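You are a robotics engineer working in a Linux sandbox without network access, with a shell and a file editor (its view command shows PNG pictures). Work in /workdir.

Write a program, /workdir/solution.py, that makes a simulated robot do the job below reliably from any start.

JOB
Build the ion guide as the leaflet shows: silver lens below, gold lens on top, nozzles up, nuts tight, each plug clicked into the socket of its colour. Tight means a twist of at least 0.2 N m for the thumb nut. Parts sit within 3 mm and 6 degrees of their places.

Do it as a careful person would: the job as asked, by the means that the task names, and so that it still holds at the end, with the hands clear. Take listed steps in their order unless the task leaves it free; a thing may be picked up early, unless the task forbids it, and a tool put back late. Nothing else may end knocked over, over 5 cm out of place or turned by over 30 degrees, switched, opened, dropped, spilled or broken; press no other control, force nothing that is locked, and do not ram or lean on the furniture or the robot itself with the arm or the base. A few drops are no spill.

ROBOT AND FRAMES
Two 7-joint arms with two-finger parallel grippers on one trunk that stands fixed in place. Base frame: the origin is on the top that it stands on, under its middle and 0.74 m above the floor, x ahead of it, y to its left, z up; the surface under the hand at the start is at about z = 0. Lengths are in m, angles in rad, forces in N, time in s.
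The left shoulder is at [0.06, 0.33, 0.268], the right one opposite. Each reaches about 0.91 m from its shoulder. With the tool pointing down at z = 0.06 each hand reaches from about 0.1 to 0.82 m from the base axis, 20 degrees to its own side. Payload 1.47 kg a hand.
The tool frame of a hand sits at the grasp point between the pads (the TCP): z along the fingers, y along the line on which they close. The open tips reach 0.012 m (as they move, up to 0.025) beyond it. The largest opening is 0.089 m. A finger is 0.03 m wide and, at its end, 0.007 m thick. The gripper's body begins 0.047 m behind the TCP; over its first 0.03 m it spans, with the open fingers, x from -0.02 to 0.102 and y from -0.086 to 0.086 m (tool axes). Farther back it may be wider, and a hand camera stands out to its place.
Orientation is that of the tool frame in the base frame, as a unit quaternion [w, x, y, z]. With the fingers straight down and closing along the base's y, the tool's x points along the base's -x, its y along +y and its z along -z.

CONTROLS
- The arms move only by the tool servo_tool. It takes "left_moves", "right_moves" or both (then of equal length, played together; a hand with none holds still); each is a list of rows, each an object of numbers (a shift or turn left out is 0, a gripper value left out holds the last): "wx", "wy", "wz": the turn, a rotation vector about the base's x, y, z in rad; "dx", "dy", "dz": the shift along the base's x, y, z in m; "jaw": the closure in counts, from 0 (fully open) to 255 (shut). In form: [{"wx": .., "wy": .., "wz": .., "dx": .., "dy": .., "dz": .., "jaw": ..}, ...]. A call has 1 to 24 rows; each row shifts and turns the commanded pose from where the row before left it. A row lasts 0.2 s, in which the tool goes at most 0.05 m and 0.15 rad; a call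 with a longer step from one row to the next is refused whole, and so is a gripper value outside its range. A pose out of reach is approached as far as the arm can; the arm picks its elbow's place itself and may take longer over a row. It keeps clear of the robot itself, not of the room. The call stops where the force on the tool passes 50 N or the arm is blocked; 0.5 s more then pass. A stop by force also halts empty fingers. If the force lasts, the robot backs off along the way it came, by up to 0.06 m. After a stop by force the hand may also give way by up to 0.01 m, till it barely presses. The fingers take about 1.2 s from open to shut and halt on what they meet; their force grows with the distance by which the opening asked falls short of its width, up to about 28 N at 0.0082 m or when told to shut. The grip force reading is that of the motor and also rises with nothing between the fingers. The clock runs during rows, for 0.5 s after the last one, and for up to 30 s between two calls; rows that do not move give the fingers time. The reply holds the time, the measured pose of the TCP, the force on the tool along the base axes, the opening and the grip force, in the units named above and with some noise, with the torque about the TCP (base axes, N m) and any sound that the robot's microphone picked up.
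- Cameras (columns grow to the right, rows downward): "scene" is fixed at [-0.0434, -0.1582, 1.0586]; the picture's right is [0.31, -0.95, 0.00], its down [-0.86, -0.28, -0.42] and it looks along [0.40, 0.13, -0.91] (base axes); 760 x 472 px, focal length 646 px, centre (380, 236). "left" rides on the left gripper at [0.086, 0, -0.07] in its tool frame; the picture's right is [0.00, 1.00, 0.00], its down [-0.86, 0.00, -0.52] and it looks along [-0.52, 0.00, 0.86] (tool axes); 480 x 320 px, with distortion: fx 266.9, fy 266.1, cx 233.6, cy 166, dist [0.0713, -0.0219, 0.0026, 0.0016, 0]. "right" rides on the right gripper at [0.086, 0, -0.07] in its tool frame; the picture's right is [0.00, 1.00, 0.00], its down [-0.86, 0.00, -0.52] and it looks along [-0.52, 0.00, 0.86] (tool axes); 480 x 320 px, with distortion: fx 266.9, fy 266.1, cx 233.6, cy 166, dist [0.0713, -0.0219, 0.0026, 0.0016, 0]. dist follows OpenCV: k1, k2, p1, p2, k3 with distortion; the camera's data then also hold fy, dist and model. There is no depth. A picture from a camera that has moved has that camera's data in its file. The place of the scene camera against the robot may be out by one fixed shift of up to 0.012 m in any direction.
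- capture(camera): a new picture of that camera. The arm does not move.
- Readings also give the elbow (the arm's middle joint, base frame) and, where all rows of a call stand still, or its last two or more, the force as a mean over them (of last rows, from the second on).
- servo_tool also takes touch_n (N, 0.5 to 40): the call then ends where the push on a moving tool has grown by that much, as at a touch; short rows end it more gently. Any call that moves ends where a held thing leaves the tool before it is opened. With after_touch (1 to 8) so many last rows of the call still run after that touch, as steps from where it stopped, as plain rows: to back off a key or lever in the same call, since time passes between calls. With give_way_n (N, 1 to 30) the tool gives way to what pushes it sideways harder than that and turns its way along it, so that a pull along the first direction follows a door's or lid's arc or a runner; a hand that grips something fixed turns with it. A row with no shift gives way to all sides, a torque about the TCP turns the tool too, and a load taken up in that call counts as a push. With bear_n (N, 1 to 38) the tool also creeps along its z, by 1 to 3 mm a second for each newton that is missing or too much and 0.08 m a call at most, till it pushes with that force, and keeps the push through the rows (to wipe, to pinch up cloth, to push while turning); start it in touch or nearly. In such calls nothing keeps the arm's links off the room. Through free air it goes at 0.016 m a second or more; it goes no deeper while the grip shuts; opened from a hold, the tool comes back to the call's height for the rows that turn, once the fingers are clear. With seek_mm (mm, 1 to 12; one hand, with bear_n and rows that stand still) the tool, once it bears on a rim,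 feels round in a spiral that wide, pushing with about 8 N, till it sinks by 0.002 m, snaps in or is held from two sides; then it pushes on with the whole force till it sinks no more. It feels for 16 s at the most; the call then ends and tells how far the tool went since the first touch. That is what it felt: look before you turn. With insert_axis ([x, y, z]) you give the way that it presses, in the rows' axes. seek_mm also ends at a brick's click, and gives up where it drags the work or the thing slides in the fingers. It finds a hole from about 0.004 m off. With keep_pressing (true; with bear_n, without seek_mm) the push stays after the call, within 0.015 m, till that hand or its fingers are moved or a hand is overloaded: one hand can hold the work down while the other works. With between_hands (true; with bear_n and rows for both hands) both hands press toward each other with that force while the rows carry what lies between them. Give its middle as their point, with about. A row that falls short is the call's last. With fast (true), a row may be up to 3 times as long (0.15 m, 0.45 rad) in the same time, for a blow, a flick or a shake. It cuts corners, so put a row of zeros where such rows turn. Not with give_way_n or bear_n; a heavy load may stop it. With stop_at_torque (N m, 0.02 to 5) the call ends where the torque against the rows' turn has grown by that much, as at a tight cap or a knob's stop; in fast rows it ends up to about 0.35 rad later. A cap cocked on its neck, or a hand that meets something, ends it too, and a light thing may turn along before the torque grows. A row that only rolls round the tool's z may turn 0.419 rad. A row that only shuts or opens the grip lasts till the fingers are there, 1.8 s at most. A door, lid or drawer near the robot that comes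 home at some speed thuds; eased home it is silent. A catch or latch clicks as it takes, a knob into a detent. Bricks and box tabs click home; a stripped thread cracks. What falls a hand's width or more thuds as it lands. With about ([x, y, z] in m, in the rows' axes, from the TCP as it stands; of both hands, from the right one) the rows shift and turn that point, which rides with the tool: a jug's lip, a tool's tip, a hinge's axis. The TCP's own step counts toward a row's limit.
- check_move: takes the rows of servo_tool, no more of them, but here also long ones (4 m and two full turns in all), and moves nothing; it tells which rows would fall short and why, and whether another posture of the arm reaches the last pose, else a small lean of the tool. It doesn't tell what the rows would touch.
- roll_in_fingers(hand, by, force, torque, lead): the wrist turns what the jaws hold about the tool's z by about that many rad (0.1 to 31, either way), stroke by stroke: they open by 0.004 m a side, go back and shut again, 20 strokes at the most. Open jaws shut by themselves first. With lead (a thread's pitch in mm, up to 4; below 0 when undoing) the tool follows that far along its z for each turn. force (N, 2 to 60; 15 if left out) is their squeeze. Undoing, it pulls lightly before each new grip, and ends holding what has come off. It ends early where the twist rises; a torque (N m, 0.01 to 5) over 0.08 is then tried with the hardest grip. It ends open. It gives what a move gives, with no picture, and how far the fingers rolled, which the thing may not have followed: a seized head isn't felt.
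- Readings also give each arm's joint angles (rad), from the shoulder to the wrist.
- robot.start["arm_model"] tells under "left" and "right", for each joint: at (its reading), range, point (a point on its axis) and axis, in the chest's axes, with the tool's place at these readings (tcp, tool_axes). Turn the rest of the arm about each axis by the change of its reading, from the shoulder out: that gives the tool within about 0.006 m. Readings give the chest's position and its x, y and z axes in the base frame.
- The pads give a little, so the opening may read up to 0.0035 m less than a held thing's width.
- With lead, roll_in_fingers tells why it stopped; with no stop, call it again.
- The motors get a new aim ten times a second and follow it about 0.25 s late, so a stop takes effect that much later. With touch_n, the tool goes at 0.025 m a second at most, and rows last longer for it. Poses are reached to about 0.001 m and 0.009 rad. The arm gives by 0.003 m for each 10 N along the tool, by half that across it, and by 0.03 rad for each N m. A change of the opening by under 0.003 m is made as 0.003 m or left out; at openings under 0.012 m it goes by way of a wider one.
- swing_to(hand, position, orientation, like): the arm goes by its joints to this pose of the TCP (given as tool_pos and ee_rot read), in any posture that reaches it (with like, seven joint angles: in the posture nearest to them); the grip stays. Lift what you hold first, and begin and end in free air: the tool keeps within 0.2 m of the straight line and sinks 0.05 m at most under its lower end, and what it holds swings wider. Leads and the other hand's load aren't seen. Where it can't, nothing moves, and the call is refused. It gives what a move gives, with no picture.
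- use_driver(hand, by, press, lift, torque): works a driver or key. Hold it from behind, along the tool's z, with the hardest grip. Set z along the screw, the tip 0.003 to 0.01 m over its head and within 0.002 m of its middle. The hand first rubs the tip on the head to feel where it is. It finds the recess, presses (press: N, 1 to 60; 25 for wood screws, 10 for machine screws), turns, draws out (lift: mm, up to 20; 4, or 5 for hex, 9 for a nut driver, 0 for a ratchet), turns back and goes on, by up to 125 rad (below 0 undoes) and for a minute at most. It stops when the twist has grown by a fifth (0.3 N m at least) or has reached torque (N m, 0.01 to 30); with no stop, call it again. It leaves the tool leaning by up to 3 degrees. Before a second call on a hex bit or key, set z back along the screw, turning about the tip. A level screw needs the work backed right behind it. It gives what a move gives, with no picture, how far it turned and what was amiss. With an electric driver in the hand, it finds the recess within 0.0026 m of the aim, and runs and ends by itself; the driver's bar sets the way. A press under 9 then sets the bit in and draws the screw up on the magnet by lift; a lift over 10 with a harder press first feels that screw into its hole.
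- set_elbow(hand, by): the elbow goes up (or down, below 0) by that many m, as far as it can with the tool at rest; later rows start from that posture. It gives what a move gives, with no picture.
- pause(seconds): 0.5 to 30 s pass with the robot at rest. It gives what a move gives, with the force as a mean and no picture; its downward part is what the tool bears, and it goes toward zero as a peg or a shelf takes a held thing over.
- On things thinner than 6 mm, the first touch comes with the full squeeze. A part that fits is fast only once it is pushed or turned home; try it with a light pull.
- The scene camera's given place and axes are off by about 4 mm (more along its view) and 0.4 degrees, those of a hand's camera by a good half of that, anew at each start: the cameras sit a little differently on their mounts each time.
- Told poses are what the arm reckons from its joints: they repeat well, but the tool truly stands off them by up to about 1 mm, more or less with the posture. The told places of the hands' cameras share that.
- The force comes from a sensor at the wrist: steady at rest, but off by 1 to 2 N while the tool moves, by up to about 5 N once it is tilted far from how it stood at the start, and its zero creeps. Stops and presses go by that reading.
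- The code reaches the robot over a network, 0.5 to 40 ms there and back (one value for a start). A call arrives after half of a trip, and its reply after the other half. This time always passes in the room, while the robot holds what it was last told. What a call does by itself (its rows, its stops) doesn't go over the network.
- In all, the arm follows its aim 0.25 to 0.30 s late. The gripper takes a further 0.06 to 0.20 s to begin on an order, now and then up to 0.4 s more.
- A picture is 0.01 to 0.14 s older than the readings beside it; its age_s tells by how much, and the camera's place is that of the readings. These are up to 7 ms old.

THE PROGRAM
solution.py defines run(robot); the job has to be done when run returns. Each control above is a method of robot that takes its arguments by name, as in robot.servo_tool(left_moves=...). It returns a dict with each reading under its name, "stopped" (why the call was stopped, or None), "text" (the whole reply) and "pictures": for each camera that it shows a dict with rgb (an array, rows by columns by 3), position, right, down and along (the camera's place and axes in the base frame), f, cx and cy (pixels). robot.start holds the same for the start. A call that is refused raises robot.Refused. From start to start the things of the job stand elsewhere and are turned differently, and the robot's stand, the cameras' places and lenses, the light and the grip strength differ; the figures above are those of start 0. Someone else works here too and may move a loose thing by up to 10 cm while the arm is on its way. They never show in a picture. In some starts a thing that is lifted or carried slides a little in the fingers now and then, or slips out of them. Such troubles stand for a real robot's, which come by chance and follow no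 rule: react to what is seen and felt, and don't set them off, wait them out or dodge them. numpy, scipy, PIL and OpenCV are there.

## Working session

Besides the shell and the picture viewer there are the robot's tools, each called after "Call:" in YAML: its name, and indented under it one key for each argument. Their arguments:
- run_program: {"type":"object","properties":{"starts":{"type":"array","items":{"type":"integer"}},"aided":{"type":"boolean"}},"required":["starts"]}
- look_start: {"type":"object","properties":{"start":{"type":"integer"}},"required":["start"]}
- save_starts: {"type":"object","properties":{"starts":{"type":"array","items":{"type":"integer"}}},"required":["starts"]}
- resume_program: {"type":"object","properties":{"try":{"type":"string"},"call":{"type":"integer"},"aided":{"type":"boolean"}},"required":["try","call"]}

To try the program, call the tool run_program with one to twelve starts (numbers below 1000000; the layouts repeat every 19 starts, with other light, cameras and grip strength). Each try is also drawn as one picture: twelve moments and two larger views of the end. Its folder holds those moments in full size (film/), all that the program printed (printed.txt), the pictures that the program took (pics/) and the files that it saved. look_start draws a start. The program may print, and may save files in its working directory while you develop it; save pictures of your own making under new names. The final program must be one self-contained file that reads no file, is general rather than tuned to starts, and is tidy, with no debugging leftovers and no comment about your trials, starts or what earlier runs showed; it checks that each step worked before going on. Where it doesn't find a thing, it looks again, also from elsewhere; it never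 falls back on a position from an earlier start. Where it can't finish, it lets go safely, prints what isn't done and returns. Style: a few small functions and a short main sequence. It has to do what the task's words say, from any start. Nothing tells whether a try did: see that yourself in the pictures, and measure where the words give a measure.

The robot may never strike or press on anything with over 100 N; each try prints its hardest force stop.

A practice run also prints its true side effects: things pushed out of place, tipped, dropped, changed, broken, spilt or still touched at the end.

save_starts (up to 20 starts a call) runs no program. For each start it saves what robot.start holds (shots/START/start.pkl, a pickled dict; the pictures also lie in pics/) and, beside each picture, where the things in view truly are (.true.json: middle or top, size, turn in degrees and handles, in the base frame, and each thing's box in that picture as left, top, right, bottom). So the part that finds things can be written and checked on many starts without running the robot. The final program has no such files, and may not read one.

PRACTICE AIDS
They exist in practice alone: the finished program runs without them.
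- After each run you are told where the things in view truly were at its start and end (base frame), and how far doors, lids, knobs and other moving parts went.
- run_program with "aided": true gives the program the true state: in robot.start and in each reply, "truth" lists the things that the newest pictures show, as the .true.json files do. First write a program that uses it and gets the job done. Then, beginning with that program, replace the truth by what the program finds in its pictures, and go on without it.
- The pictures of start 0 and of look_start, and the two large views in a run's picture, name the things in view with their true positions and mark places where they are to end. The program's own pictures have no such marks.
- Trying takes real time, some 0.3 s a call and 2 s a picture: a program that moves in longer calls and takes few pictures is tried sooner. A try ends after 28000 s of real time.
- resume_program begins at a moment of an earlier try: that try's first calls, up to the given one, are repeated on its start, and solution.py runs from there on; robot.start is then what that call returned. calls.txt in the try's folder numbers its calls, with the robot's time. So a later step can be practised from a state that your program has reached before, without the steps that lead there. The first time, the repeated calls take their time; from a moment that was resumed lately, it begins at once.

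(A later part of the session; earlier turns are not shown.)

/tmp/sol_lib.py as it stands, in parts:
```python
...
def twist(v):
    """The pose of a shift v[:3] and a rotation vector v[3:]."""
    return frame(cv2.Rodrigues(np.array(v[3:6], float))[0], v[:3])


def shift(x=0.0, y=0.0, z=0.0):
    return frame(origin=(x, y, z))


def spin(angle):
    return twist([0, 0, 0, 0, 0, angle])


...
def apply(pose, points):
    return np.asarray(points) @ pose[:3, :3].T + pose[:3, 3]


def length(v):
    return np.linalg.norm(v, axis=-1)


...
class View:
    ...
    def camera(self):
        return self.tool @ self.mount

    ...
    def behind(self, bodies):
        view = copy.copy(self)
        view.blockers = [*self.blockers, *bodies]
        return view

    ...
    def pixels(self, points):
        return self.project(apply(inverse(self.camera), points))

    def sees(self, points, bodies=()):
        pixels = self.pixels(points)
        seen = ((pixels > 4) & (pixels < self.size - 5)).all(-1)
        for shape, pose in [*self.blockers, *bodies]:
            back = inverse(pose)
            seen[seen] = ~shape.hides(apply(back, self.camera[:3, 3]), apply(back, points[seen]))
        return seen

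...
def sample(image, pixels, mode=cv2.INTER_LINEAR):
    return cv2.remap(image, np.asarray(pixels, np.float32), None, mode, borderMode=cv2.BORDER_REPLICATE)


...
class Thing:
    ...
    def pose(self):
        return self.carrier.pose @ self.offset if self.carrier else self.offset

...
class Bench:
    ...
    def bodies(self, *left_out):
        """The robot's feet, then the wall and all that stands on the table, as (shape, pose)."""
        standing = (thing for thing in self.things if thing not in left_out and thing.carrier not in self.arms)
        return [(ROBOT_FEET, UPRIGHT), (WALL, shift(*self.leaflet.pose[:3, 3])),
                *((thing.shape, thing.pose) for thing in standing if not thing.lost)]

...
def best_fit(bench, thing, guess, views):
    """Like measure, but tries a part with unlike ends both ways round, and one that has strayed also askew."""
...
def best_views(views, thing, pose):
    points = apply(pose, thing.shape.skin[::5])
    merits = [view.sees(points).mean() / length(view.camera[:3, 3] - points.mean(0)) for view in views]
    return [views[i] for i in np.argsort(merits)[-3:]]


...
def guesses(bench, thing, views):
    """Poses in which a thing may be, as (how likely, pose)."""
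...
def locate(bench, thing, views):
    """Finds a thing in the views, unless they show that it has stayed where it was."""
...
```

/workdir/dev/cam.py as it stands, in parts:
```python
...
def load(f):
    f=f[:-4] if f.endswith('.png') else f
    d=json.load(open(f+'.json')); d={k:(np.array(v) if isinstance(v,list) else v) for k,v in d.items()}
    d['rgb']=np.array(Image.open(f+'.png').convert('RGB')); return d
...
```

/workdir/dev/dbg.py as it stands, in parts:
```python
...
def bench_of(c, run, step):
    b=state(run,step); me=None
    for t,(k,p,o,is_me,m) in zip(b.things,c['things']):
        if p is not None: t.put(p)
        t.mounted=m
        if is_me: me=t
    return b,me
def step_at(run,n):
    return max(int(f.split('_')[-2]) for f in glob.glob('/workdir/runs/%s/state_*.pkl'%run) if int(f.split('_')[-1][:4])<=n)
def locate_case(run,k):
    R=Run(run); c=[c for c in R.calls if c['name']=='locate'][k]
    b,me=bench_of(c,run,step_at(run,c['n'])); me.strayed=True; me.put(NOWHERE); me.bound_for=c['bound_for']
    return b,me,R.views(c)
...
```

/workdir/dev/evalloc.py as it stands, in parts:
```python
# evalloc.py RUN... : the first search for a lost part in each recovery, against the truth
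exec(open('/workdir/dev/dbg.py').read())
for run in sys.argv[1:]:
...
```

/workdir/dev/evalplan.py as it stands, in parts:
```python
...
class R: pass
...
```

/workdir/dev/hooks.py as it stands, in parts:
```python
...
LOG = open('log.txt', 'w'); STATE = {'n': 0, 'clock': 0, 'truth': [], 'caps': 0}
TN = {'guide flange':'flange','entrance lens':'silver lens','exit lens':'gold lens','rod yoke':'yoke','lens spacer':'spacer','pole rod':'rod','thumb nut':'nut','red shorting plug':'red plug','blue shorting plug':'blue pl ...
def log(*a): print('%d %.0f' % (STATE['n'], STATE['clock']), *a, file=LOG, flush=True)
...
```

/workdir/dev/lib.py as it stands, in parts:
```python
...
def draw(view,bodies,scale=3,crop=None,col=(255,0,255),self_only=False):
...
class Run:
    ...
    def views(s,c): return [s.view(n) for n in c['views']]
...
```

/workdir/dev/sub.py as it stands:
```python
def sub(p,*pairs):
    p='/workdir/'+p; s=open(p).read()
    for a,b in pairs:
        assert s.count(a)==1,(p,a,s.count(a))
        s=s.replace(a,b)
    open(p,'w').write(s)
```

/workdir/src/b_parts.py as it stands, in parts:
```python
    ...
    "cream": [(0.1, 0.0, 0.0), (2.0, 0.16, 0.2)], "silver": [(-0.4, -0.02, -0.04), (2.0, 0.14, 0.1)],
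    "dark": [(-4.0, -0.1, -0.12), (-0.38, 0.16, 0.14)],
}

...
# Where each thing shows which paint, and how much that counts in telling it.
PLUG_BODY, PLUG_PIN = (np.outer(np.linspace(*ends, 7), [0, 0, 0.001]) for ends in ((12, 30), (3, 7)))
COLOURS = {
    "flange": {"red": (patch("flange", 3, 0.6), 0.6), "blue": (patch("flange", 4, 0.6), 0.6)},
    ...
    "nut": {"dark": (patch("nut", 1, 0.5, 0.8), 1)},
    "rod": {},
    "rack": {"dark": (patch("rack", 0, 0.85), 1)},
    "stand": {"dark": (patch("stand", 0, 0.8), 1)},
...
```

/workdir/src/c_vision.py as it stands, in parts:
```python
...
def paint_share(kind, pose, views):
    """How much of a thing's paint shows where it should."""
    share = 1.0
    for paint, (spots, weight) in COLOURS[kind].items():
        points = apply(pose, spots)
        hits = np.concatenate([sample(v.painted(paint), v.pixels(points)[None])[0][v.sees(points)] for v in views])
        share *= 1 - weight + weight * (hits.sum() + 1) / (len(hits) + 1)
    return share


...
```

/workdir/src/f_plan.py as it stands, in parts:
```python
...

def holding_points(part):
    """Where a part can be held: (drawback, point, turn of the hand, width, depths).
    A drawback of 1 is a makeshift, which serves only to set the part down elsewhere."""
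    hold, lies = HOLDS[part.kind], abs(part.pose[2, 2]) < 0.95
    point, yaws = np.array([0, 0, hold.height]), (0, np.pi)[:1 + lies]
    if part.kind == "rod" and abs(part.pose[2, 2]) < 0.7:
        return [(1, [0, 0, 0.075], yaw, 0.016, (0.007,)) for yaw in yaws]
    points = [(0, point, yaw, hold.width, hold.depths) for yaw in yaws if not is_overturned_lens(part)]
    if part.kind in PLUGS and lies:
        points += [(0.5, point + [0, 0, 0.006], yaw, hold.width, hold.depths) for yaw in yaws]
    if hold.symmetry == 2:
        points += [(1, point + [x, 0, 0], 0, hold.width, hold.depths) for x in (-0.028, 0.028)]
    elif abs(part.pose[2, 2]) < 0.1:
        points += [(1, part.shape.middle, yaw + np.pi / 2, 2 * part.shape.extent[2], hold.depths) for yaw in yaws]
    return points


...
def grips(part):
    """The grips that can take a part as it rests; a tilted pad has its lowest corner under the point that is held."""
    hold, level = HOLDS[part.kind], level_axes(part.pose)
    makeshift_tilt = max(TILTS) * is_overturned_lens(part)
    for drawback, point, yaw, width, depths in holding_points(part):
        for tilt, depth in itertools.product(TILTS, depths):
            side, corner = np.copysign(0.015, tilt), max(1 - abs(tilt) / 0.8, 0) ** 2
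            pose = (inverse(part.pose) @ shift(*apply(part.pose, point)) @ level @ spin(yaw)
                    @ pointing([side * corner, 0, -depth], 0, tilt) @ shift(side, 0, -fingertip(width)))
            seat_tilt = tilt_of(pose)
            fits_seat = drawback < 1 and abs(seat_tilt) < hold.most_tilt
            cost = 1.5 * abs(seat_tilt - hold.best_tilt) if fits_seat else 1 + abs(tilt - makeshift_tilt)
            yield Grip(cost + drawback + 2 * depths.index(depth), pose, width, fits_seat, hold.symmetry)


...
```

```bash
cd /workdir && cat > /tmp/t2.py <<'E'
exec(open('/workdir/dev/dbg.py').read())
tiles=[]
for run in ['135','138','141','143','145','148','149','151']:
    run='031_start'+run; R=Run(run); cs=[c for c in R.calls if c['name']=='locate']
    seen=set()
    for k,c in enumerate(cs):
        if c['kind']!='rod': continue
        V=R.views(c)
        T={tuple(np.round(t['centre'],3)):t for v in V[-16:] for t in v.truth if t['name']=='pole rod' and (t['tilt'] not in (0,180) or t['centre'][2]<.05)}
        print(run,k,c['n'],len(V),[(p,t['tilt'],t['yaw']) for p,t in T.items()])
        for p,t in T.items():
            if p in seen: continue
            seen.add(p); p=np.array(p)
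            vs=sorted([v for v in V if v.sees(p[None])[0]],key=lambda v:length(v.camera[:3,3]-p))[:2]
            row=[cv2.resize(cv2.getRectSubPix(v.rgb.astype(np.uint8),(130,130),tuple(map(float,v.pixels(p[None])[0]))),None,fx=1.7,fy=1.7,interpolation=cv2.INTER_CUBIC) for v in vs]
            while len(row)<2: row.append(np.zeros((221,221,3),np.uint8))
            im=np.hstack(row); cv2.putText(im,'%s k%d'%(run[-3:],k),(3,14),0,.5,(255,0,0)); tiles.append(im)
while len(tiles)%4: tiles.append(tiles[0]*0)
cv2.imwrite('/tmp/rods.png',np.vstack([np.hstack(tiles[i:i+4]) for i in range(0,len(tiles),4)])[...,::-1])
E
OMP_NUM_THREADS=1 python /tmp/t2.py 2>&1 | sed 's/np.float64//g'
```

```text
031_start135 4 637 16 [(((0.319), (-0.054), (0.008)), 90, 43.0)]
031_start135 5 687 16 [(((0.319), (-0.054), (0.008)), 90, 43.0)]
031_start135 6 751 16 [(((0.396), (0.015), (0.022)), 109, -180.0), (((0.319), (-0.054), (0.008)), 90, 43.0)]
031_start138 3 662 16 [(((0.334), (-0.22), (0.008)), 90, 102.0)]
031_start138 4 736 16 [(((0.364), (0.323), (0.008)), 90, -162.0)]
031_start141 4 629 16 [(((0.42), (-0.057), (0.008)), 90, -110.0)]
031_start141 5 679 16 [(((0.42), (-0.057), (0.008)), 90, -110.0)]
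031_start141 6 804 16 [(((0.47), (-0.052), (0.008)), 90, 43.0), (((0.454), (0.018), (0.008)), 90, 64.0)]
031_start141 7 866 16 [(((0.456), (-0.076), (0.008)), 90, 74.0), (((0.422), (-0.05), (0.008)), 90, -106.0)]
031_start143 0 379 16 [(((0.472), (-0.082), (0.008)), 90, 161.0)]
031_start143 1 429 16 [(((0.472), (-0.082), (0.008)), 90, 161.0)]
031_start143 2 595 16 [(((0.361), (-0.342), (0.026)), 114, -97.0)]
031_start143 3 645 16 [(((0.361), (-0.342), (0.026)), 114, -97.0)]
031_start145 4 715 16 [(((0.393), (-0.188), (0.008)), 90, -70.0)]
031_start145 5 765 16 [(((0.393), (-0.188), (0.008)), 90, -70.0)]
031_start148 5 654 16 [(((0.363), (-0.328), (0.023)), 111, -73.0)]
031_start148 6 704 16 [(((0.363), (-0.328), (0.023)), 111, -73.0)]
031_start148 7 769 16 [(((0.364), (-0.202), (0.008)), 90, -111.0), (((0.363), (-0.328), (0.023)), 111, -74.0)]
031_start148 8 819 16 [(((0.364), (-0.202), (0.008)), 90, -111.0), (((0.363), (-0.328), (0.023)), 111, -74.0)]
031_start148 9 877 16 [(((0.364), (-0.202), (0.008)), 90, -111.0), (((0.363), (-0.328), (0.023)), 111, -74.0)]
031_start148 10 942 16 [(((0.428), (-0.178), (0.008)), 90, 93.0), (((0.363), (-0.204), (0.008)), 90, 70.0), (((0.363), (-0.328), (0.023)), 110, -75.0)]
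031_start148 11 992 16 [(((0.428), (-0.178), (0.008)), 90, 93.0), (((0.363), (-0.204), (0.008)), 90, 70.0), (((0.363), (-0.328), (0.023)), 110, -75.0)]
031_start148 12 1050 16 [(((0.428), (-0.178), (0.008)), 90, 93.0), (((0.363), (-0.204), (0.008)), 90, 70.0), (((0.363), (-0.328), (0.023)), 110, -75.0)]
031_start149 1 468 16 [(((0.362), (-0.257), (0.008)), 90, -43.0)]
031_start149 2 518 16 [(((0.362), (-0.257), (0.008)), 90, -43.0)]
031_start151 3 538 16 [(((0.443), (-0.058), (0.008)), 90, 179.0)]
031_start151 4 588 16 [(((0.443), (-0.058), (0.008)), 90, 179.0)]
031_start151 5 713 16 [(((0.326), (-0.289), (0.008)), 90, -89.0), (((0.443), (-0.058), (0.008)), 90, 179.0)]
031_start151 6 763 16 [(((0.326), (-0.289), (0.008)), 90, -89.0), (((0.443), (-0.058), (0.008)), 90, 179.0)]
```

View /tmp/rods.png

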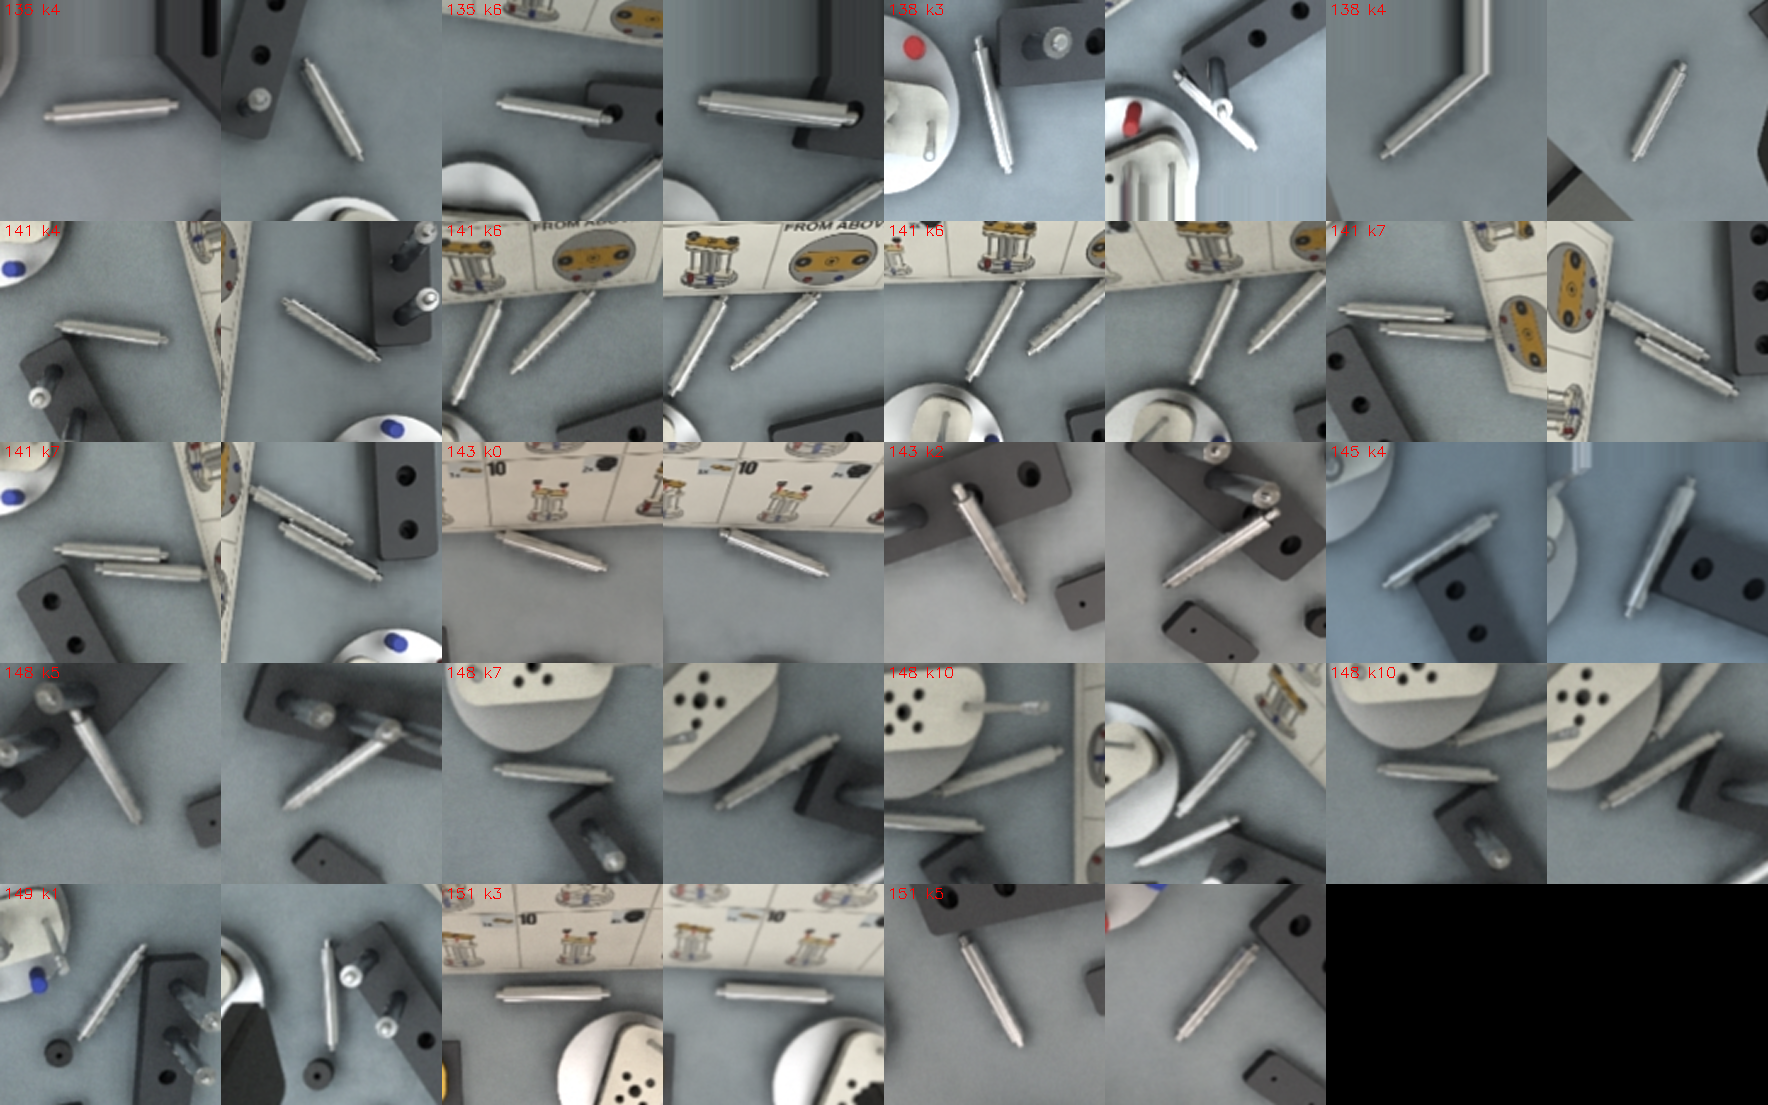

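```bash
cd /workdir && cat > /tmp/t3.py <<'E'
exec(open('/workdir/dev/dbg.py').read())
cases=[]
for run in ['135','138','141','143','145','148','149','151']:
    run='031_start'+run; R=Run(run); cs=[c for c in R.calls if c['name']=='locate']
    for k,c in enumerate(cs):
        if c['kind']!='rod': continue
        V=R.views(c); b,me=bench_of(c,run,step_at(run,c['n']))
        T={tuple(np.round(t['centre'],3)):t for v in V[-16:] for t in v.truth if t['name']=='pole rod' and (t['tilt'] not in (0,180) or t['centre'][2]<.05)}
        P=[shift(*t['centre'])@spin(np.radians(t['yaw']))@twist([0,0,0,np.radians(t['tilt']),0,0])@shift(z=-.054) for t in T.values()]
        cases.append((run,k,P))
        p=P[0]; pts=apply(p,np.outer(np.linspace(.016,.094,14),[0,0,1]))
        out=[]
        for dy in (0,.003,.014):
            S=np.vstack([sample(v.tones,v.pixels(q)[None])[0][v.sees(q,b.bodies(me)[1:])] for v in V for s in (-1,1) for q in [pts+s*dy*np.cross(p[:3,2],[0,0,1])]])
            out.append(np.round(np.percentile(S,[15,50,85],axis=0).T,2).tolist())
        print(run[-3:],k,out[0],out[1][0],out[2][0])
pickle.dump(cases,open('/tmp/rodcases.pkl','wb'))
E
OMP_NUM_THREADS=1 python /tmp/t3.py 2>&1 | sed 's/np.float64//g'
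```

```text
135 4 [[0.06, 0.11, 0.23], [0.06, 0.06, 0.06], [0.03, 0.04, 0.05]] [0.02, 0.12, 0.32] [-0.55, -0.36, -0.12]
135 5 [[0.01, 0.12, 0.25], [0.06, 0.06, 0.06], [0.03, 0.04, 0.06]] [-0.05, 0.07, 0.35] [-0.52, -0.32, -0.14]
135 6 [[-0.03, 0.09, 0.22], [0.06, 0.06, 0.07], [0.03, 0.04, 0.06]] [-0.07, 0.06, 0.26] [-0.93, -0.52, -0.22]
138 3 [[-0.17, 0.04, 0.27], [0.06, 0.06, 0.09], [0.02, 0.04, 0.05]] [-0.34, 0.07, 0.32] [-0.84, -0.53, -0.25]
138 4 [[0.08, 0.29, 0.44], [0.06, 0.06, 0.07], [0.03, 0.03, 0.05]] [0.09, 0.2, 0.34] [-0.51, -0.22, -0.13]
141 4 [[-0.05, 0.04, 0.51], [0.06, 0.06, 0.07], [0.02, 0.06, 0.07]] [-0.04, 0.07, 0.21] [-0.82, -0.43, -0.24]
141 5 [[0.0, 0.07, 0.45], [0.06, 0.06, 0.07], [0.01, 0.05, 0.06]] [-0.04, 0.08, 0.33] [-0.69, -0.36, -0.24]
141 6 [[0.05, 0.11, 0.26], [0.06, 0.07, 0.07], [0.03, 0.06, 0.07]] [-0.08, 0.1, 0.35] [-0.61, -0.38, -0.17]
141 7 [[-0.12, 0.03, 0.42], [0.06, 0.06, 0.07], [0.03, 0.06, 0.07]] [-0.1, 0.06, 0.23] [-0.51, -0.25, 0.02]
143 0 [[-0.03, 0.17, 0.47], [0.04, 0.05, 0.06], [0.0, 0.04, 0.05]] [-0.05, 0.1, 0.37] [-0.55, -0.31, -0.17]
143 1 [[0.04, 0.1, 0.23], [0.05, 0.05, 0.06], [0.03, 0.04, 0.05]] [-0.06, 0.04, 0.34] [-0.73, -0.38, -0.16]
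143 2 [[-0.09, 0.2, 0.39], [0.03, 0.04, 0.06], [-0.0, 0.02, 0.04]] [-0.19, 0.07, 0.37] [-1.01, -0.55, -0.25]
143 3 [[-0.06, 0.07, 0.16], [0.04, 0.05, 0.06], [0.01, 0.03, 0.04]] [-0.19, 0.01, 0.19] [-0.95, -0.53, -0.22]
145 4 [[0.01, 0.11, 0.33], [0.06, 0.06, 0.07], [0.03, 0.04, 0.07]] [-0.11, 0.04, 0.27] [-0.69, -0.45, -0.29]
145 5 [[-0.09, 0.08, 0.33], [0.06, 0.06, 0.07], [0.03, 0.04, 0.07]] [-0.24, 0.03, 0.31] [-0.69, -0.36, -0.23]
148 5 [[-0.79, -0.18, 0.23], [0.01, 0.05, 0.06], [-0.0, 0.01, 0.03]] [-0.76, -0.14, 0.25] [-0.77, -0.22, 0.14]
148 6 [[-0.55, -0.14, 0.28], [0.01, 0.05, 0.07], [0.0, 0.02, 0.04]] [-0.55, -0.14, 0.28] [-0.7, -0.26, 0.06]
148 7 [[-0.04, 0.03, 0.46], [0.06, 0.06, 0.07], [0.01, 0.06, 0.07]] [-0.1, 0.03, 0.31] [-0.81, -0.49, -0.21]
148 8 [[-0.05, 0.05, 0.42], [0.06, 0.06, 0.07], [0.01, 0.05, 0.07]] [-0.07, 0.07, 0.3] [-0.8, -0.49, -0.22]
148 9 [[-0.08, 0.05, 0.37], [0.05, 0.06, 0.06], [0.02, 0.04, 0.06]] [-0.15, 0.04, 0.32] [-0.85, -0.54, -0.26]
148 10 [[-0.02, 0.09, 0.19], [0.05, 0.06, 0.07], [0.03, 0.05, 0.07]] [-0.06, 0.04, 0.18] [-0.64, -0.43, -0.26]
148 11 [[-0.12, 0.05, 0.24], [0.05, 0.06, 0.07], [0.02, 0.05, 0.07]] [-0.18, -0.0, 0.13] [-0.78, -0.45, -0.26]
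148 12 [[-0.1, 0.08, 0.25], [0.05, 0.06, 0.06], [0.02, 0.03, 0.07]] [-0.15, 0.05, 0.2] [-0.73, -0.49, -0.25]
149 1 [[-0.03, 0.23, 0.34], [0.06, 0.07, 0.07], [0.02, 0.03, 0.05]] [-0.11, 0.08, 0.22] [-0.65, -0.37, -0.21]
149 2 [[0.01, 0.26, 0.42], [0.06, 0.07, 0.07], [0.02, 0.03, 0.05]] [-0.09, 0.15, 0.27] [-0.6, -0.34, -0.21]
151 3 [[0.1, 0.17, 0.31], [0.05, 0.06, 0.06], [0.02, 0.04, 0.04]] [-0.09, 0.05, 0.26] [-0.69, -0.53, -0.3]
151 4 [[0.07, 0.23, 0.26], [0.06, 0.06, 0.06], [0.02, 0.03, 0.05]] [-0.02, 0.08, 0.27] [-0.8, -0.65, -0.27]
151 5 [[-0.01, 0.22, 0.45], [0.05, 0.06, 0.06], [0.01, 0.02, 0.05]] [-0.12, 0.14, 0.37] [-0.54, -0.29, -0.17]
151 6 [[-0.06, 0.15, 0.46], [0.05, 0.06, 0.06], [0.01, 0.02, 0.05]] [-0.12, 0.09, 0.35] [-0.59, -0.3, -0.1]
```

```bash
cd /workdir && for d in runs/02[3-9]_* runs/031_*; do [ -f $d/log.txt ] && grep -B1 -A1 "left the tool" $d/log.txt | grep -v "^--" | cut -c1-150 | sed "s/^/${d#runs\/} /" | grep -v "measure\|held\|MOUNT\|PICK"; done | grep -v "w 0.0.*255" | cut -c1-190 | head -90
```

```text
023_start57 204 273    . servo l [0 0 0] 255  -> [345.7 219.9  34. ] F [0.3, 0.3, 0.5] Tz -0.01 w 0.05  
023_start57 205 274 RECOVER Missing('the silver lens is not where it should be')
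023_start60 541 670    . swing l    -> [306.2  30.2 284.9] F [0.8, -0.1, -1.5] Tz 0.01 w 0.0499  
023_start60 543 671 RECOVER Missing('the yoke is not where it should be')
026_start64 320 488    . servo r [0 0 0] 255  -> [ 378.8 -197.3  128. ] F [0.1, -0.3, 0.1] Tz 0.0 w 0.0081  
026_start64 321 490 RECOVER Missing('the rod is not where it should be')
026_start65 288 410    . servo l [0 0 0] 255  -> [141.3 -99.6  23.9] F [0.8, 1.3, 0.5] Tz -0.02 w 0.05  
026_start65 289 412 RECOVER Missing('the yoke is not where it should be')
026_start70 280 383    . swing l    -> [217.5  93.2 281.5] F [0.3, -0.4, -1.6] Tz 0.02 w 0.05  
026_start70 282 384 RECOVER Missing('the silver lens is not where it should be')
027_start84 227 332    . servo r [0 0 0] 255  -> [ 95.  -62.   27.3] F [-0.3, -0.4, -0.2] Tz 0.01 w 0.0499  
027_start84 228 333 RECOVER Missing('the yoke is not where it should be')
028_start109 224 357    REFUSED swing_to it found no way there; nothing moved
028_start109 225 363 RECOVER Missing('the spacer is not where it should be')
028_start113 203 303    . swing l    -> [271.7 542.4 330.2] F [0.0, 0.3, -0.2] Tz -0.01 w 0.0165  
028_start113 204 306 RECOVER Missing('the spacer is not where it should be')
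028_start96 628 957    . servo l [0 0 0] 255  -> [409.6 185.2  33.8] F [1.3, -1.7, 0.0] Tz 0.01 w 0.0499  
028_start96 629 959 RECOVER Missing('the gold lens is not where it should be')
029_start114 297 507    . servo r [0 0 0] 255  -> [179.   42.6  23.2] F [-0.1, -0.2, 0.6] Tz 0.0 w 0.05  
029_start114 298 509 RECOVER Missing('the yoke is not where it should be')
029_start114 573 875    REFUSED swing_to it found no way there; nothing moved
029_start114 574 877 RECOVER Missing('the spacer is not where it should be')
029_start117 464 720    . servo l [0 0 0] 255  -> [ 200.7 -119.    23.5] F [-0.1, -0.2, 0.1] Tz 0.01 w 0.0499  
029_start117 465 722 RECOVER Missing('the yoke is not where it should be')
029_start120 190 282    . servo l [0 0 0] 255  -> [344.8 282.7  34.1] F [-0.5, 0.1, 0.3] Tz -0.02 w 0.0499  
029_start120 191 284 RECOVER Missing('the silver lens is not where it should be')
029_start120 250 371    . servo r [ -0.   0. -25.]  {'touch_n': 7} -> [ 134.3 -137.9   35.7] F [-0.9, -0.4, -0.2] Tz 0.04 w 0.064  
029_start120 251 372 RECOVER Missing('the silver lens is not where it should be')
029_start132 117 162 RECOVER Missing('the red plug is not where it should be')
031_start141 1065 1688    . servo r [0 0 0] 255  -> [ 95.2 -62.1  26.9] F [-0.2, -0.2, 1.1] Tz 0.03 w 0.05  
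031_start141 1066 1691 RECOVER Missing('the yoke is not where it should be')
031_start141 1477 2278 RECOVER Missing('the nut is not where it should be')
031_start145 227 364    . swing r    -> [ 271.8 -541.9  329.7] F [0.2, 0.2, 0.3] Tz 0.0 w 0.0139  
031_start145 228 366 RECOVER Missing('the blue plug is not where it should be')
031_start151 296 423 RECOVER Missing('the silver lens is not where it should be')
031_start151 875 1276    . servo r [0 0 0] 255  -> [140.8 101.   23.7] F [0.4, -0.9, 0.1] Tz 0.01 w 0.05  
031_start151 876 1278 RECOVER Missing('the yoke is not where it should be')
```

```bash
cd /workdir && cat > /tmp/e1.py <<'E'
exec(open('/workdir/dev/sub.py').read())
sub('src/b_parts.py',
('''    "dark": [(-4.0, -0.1, -0.12), (-0.38, 0.16, 0.14)],
''','''    "steel": [(-0.2, 0.03, -0.02), (2.0, 0.12, 0.1)], "dark": [(-4.0, -0.1, -0.12), (-0.38, 0.16, 0.14)],
'''),
('''PLUG_BODY, PLUG_PIN = (np.outer(np.linspace(*ends, 7), [0, 0, 0.001]) for ends in ((12, 30), (3, 7)))
''','''PLUG_BODY, PLUG_PIN, ROD_AXIS = (np.outer(np.linspace(*span), [0, 0, 0.001])
                                 for span in ((12, 30, 7), (3, 7, 7), (13, 95, 15)))
'''),
('''    "rod": {},
''','''    "rod": {"steel": (ROD_AXIS, 1)},
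'''))
sub('src/c_vision.py',
('''    """How much of a thing's paint shows where it should."""
    share = 1.0
''','''    """How much of a thing's paint shows where it should; a standing rod only mirrors what is round it."""
    share = 1.0
    if kind == "rod" and abs(pose[2, 2]) > 0.6:
        return share
'''))
sub('src/f_plan.py',
('''    if part.kind == "rod" and abs(part.pose[2, 2]) < 0.7:
        return [(1, [0, 0, 0.075], yaw, 0.016, (0.007,)) for yaw in yaws]
''','''    if is_fallen_rod(part):
        return [(drawback, [0, 0, height], yaw, 0.016, (0.007,))
                for drawback, height in ((1, 0.075), (1.2, 0.09), (3, 0.05), (3, 0.025)) for yaw in yaws]
'''),
('''def holding_points(part):
''','''def is_fallen_rod(part):
    return part.kind == "rod" and abs(part.pose[2, 2]) < 0.7


def holding_points(part):
'''),
('''    A drawback of 1 is a makeshift''','''    A drawback of 1 or more is a makeshift'''),
('''            cost = 1.5 * abs(seat_tilt - hold.best_tilt) if fits_seat else 1 + abs(tilt - makeshift_tilt)
''','''            awry = seat_tilt if is_fallen_rod(part) and drawback < 2 else tilt - makeshift_tilt
            cost = 1.5 * abs(seat_tilt - hold.best_tilt) if fits_seat else 1 + abs(awry)
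'''))
E
python /tmp/e1.py && python dev/build.py && cat > /tmp/t4.py <<'E'
exec(open('/workdir/dev/dbg.py').read())
cases=pickle.load(open('/tmp/rodcases.pkl','rb'))
want=[('135',4),('135',6),('138',3),('138',4),('141',4),('143',0),('143',2),('143',3),('145',4),('148',5),('148',6),('148',7),('149',1),('149',2),('151',4),('151',5)]
for run,k,P in [c for c in cases if (c[0][-3:],c[1]) in want][int(sys.argv[1])::2]:
    b,me,V=locate_case(run,k); t0=time.time(); locate(b,me,V); t1=time.time()
    mid=apply(me.pose,me.shape.middle); p=min(P,key=lambda p:length(apply(p,me.shape.middle)-mid))
    err=mid-apply(p,me.shape.middle); txt=''
    print(run[-3:],k,'%.0fs'%(t1-t0),np.round(mid,3),'err',np.round(err*1000,1),'ang %.0f'%np.degrees(np.arccos(min(1,abs(p[:3,2]@me.pose[:3,2])))),'tilt %.0f'%np.degrees(np.arccos(p[2,2])),flush=True)
E
head -5 dev/lib.py; (OMP_NUM_THREADS=1 python /tmp/t4.py 0 & OMP_NUM_THREADS=1 python /tmp/t4.py 1; wait)
```

```text
1654 lines
import sys,glob,json,pickle,time
sys.path.insert(0,'/workdir/dev')
from build import build
exec(compile(build(out='/tmp/sol_lib.py'),'/tmp/sol_lib.py','exec'))
from cam import load
135 4 32s [0.028 0.171 0.007] err [-290.6  225.3   -1.5] ang 40 tilt 90
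135 6 38s [ 0.317 -0.055  0.008] err [-1.8 -0.8  0. ] ang 2 tilt 90
138 3 31s [ 0.473 -0.306  0.008] err [138.9 -86.   -0.1] ang 77 tilt 90
138 4 31s [ 0.477 -0.058  0.008] err [ 112.9 -381.     0. ] ang 19 tilt 90
141 4 15s [ 0.42  -0.059  0.008] err [-0.4 -1.6  0. ] ang 1 tilt 90
143 0 16s [ 0.469 -0.089  0.008] err [-3.2 -7.3  0.1] ang 1 tilt 90
143 2 24s [ 0.501 -0.017  0.002] err [140.3 325.4 -24.4] ang 84 tilt 114
143 3 24s [ 0.501 -0.035  0.008] err [139.8 307.3 -17.8] ang 83 tilt 114
148 5 17s [ 0.5   -0.237  0.004] err [136.6  90.7 -19. ] ang 73 tilt 111
145 4 39s [0.497 0.002 0.008] err [103.7 190.2   0.1] ang 70 tilt 90
148 7 24s [ 0.41  -0.317  0.063] err [47.3 10.6 40.3] ang 76 tilt 111
148 6 20s [ 0.502 -0.149  0.006] err [138.7 179.4 -17. ] ang 73 tilt 111
149 2 24s [ 0.362 -0.257  0.008] err [ 0.1 -0.2 -0.1] ang 2 tilt 90
149 1 22s [ 0.505 -0.284  0.009] err [143.1 -26.8   1. ] ang 43 tilt 90
151 4 15s [ 0.443 -0.058  0.008] err [ 0.  -0.4 -0. ] ang 0 tilt 90
151 5 36s [ 0.443 -0.058  0.008] err [ 0.3 -0.1 -0. ] ang 0 tilt 90
```

```bash
cd /workdir && cat > /tmp/t5.py <<'E'
exec(open('/workdir/dev/dbg.py').read())
tiles=[]
for run,k in [(('135',4),('138',3),('143',2)),(('138',4),('145',4),('148',7))][int(sys.argv[1])]:
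    b,me,V=locate_case('031_start'+run,k); print(run,k,'leaflet',np.round(b.leaflet.pose[:3,3],3))
    out=[]
    for s,g in guesses(b,me,V):
        bv=best_views(V,me,g); p,q=best_fit(b,me,g,bv); out.append((np.sqrt(s*q),s,q,apply(p,me.shape.middle),p[:3,2],p,bv))
    out.sort(key=lambda o:-o[0])
    for o in out[:4]: print('  %.2f s%.2f q%.2f'%o[:3],np.round(o[3],3),np.round(o[4],2))
    tiles.append(np.hstack([draw(v.behind(b.bodies(me)[1:]),[(me.shape,out[0][5])],2,(330,300)) for v in out[0][6]]))
cv2.imwrite('/tmp/r%s.png'%sys.argv[1],np.vstack(tiles)[...,::-1])
E
(OMP_NUM_THREADS=1 python /tmp/t5.py 0 >/tmp/o0 & OMP_NUM_THREADS=1 python /tmp/t5.py 1 >/tmp/o1; wait); cat /tmp/o0 /tmp/o1; python -c "
import cv2,numpy as np
cv2.imwrite('/tmp/r.png',np.hstack([cv2.imread('/tmp/r0.png'),cv2.imread('/tmp/r1.png')]))"
```

```text
135 4 leaflet [0.479 0.081 0.   ]
  0.50 s0.37 q0.69 [0.028 0.171 0.007] [ 0.05 -1.    0.  ]
  0.50 s0.62 q0.41 [ 0.317 -0.055  0.008] [ 0.66 -0.75 -0.  ]
  0.47 s0.40 q0.55 [0.503 0.245 0.008] [-0.11 -0.99 -0.  ]
  0.45 s0.40 q0.50 [ 0.466 -0.068  0.004] [-0.12 -0.99  0.09]
138 3 leaflet [ 0.466 -0.158 -0.   ]
  0.55 s0.45 q0.67 [ 0.473 -0.306  0.008] [-0.02 -1.   -0.  ]
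  0.54 s0.39 q0.75 [ 0.475 -0.198  0.008] [-0.02 -1.    0.  ]
  0.51 s0.40 q0.66 [ 0.474 -0.259  0.008] [-0.02 -1.   -0.  ]
  0.49 s0.39 q0.63 [0.478 0.008 0.008] [-0.02 -1.   -0.  ]
143 2 leaflet [ 0.496 -0.132  0.   ]
  0.52 s0.38 q0.71 [ 0.501 -0.017  0.002] [ 0.   -1.   -0.01]
  0.49 s0.35 q0.68 [ 0.501 -0.054  0.002] [ 0.   -1.   -0.02]
  0.49 s0.37 q0.64 [ 0.503 -0.286  0.008] [ 0. -1. -0.]
  0.48 s0.50 q0.46 [ 0.403 -0.321  0.064] [0.01 0.52 0.86]
138 4 leaflet [ 0.466 -0.158 -0.   ]
  0.56 s0.38 q0.81 [ 0.477 -0.058  0.008] [-0.02 -1.   -0.  ]
  0.55 s0.61 q0.49 [0.364 0.324 0.008] [ 0.3  -0.96 -0.  ]
  0.49 s0.37 q0.66 [ 0.475 -0.165  0.008] [-0.02 -1.   -0.  ]
  0.48 s0.44 q0.54 [ 0.472 -0.308  0.008] [-0.02 -1.    0.  ]
145 4 leaflet [ 0.49  -0.161  0.   ]
  0.51 s0.43 q0.61 [0.497 0.002 0.008] [ 0. -1. -0.]
  0.50 s0.44 q0.57 [0.496 0.001 0.015] [ 0. -1.  0.]
  0.46 s0.39 q0.54 [ 0.496 -0.041  0.015] [ 0. -1.  0.]
  0.45 s0.50 q0.41 [ 0.402 -0.245  0.063] [-0.28  0.43  0.86]
148 7 leaflet [ 0.492 -0.142 -0.   ]
  0.53 s0.50 q0.55 [ 0.41  -0.317  0.063] [-0.21  0.47  0.86]
  0.51 s0.40 q0.65 [ 0.498 -0.292  0.008] [-0.02 -1.    0.  ]
  0.51 s0.40 q0.64 [ 0.498 -0.291  0.009] [-0.03 -1.    0.05]
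  0.47 s0.34 q0.64 [ 0.501 -0.15   0.008] [-0.02 -1.   -0.  ]
```

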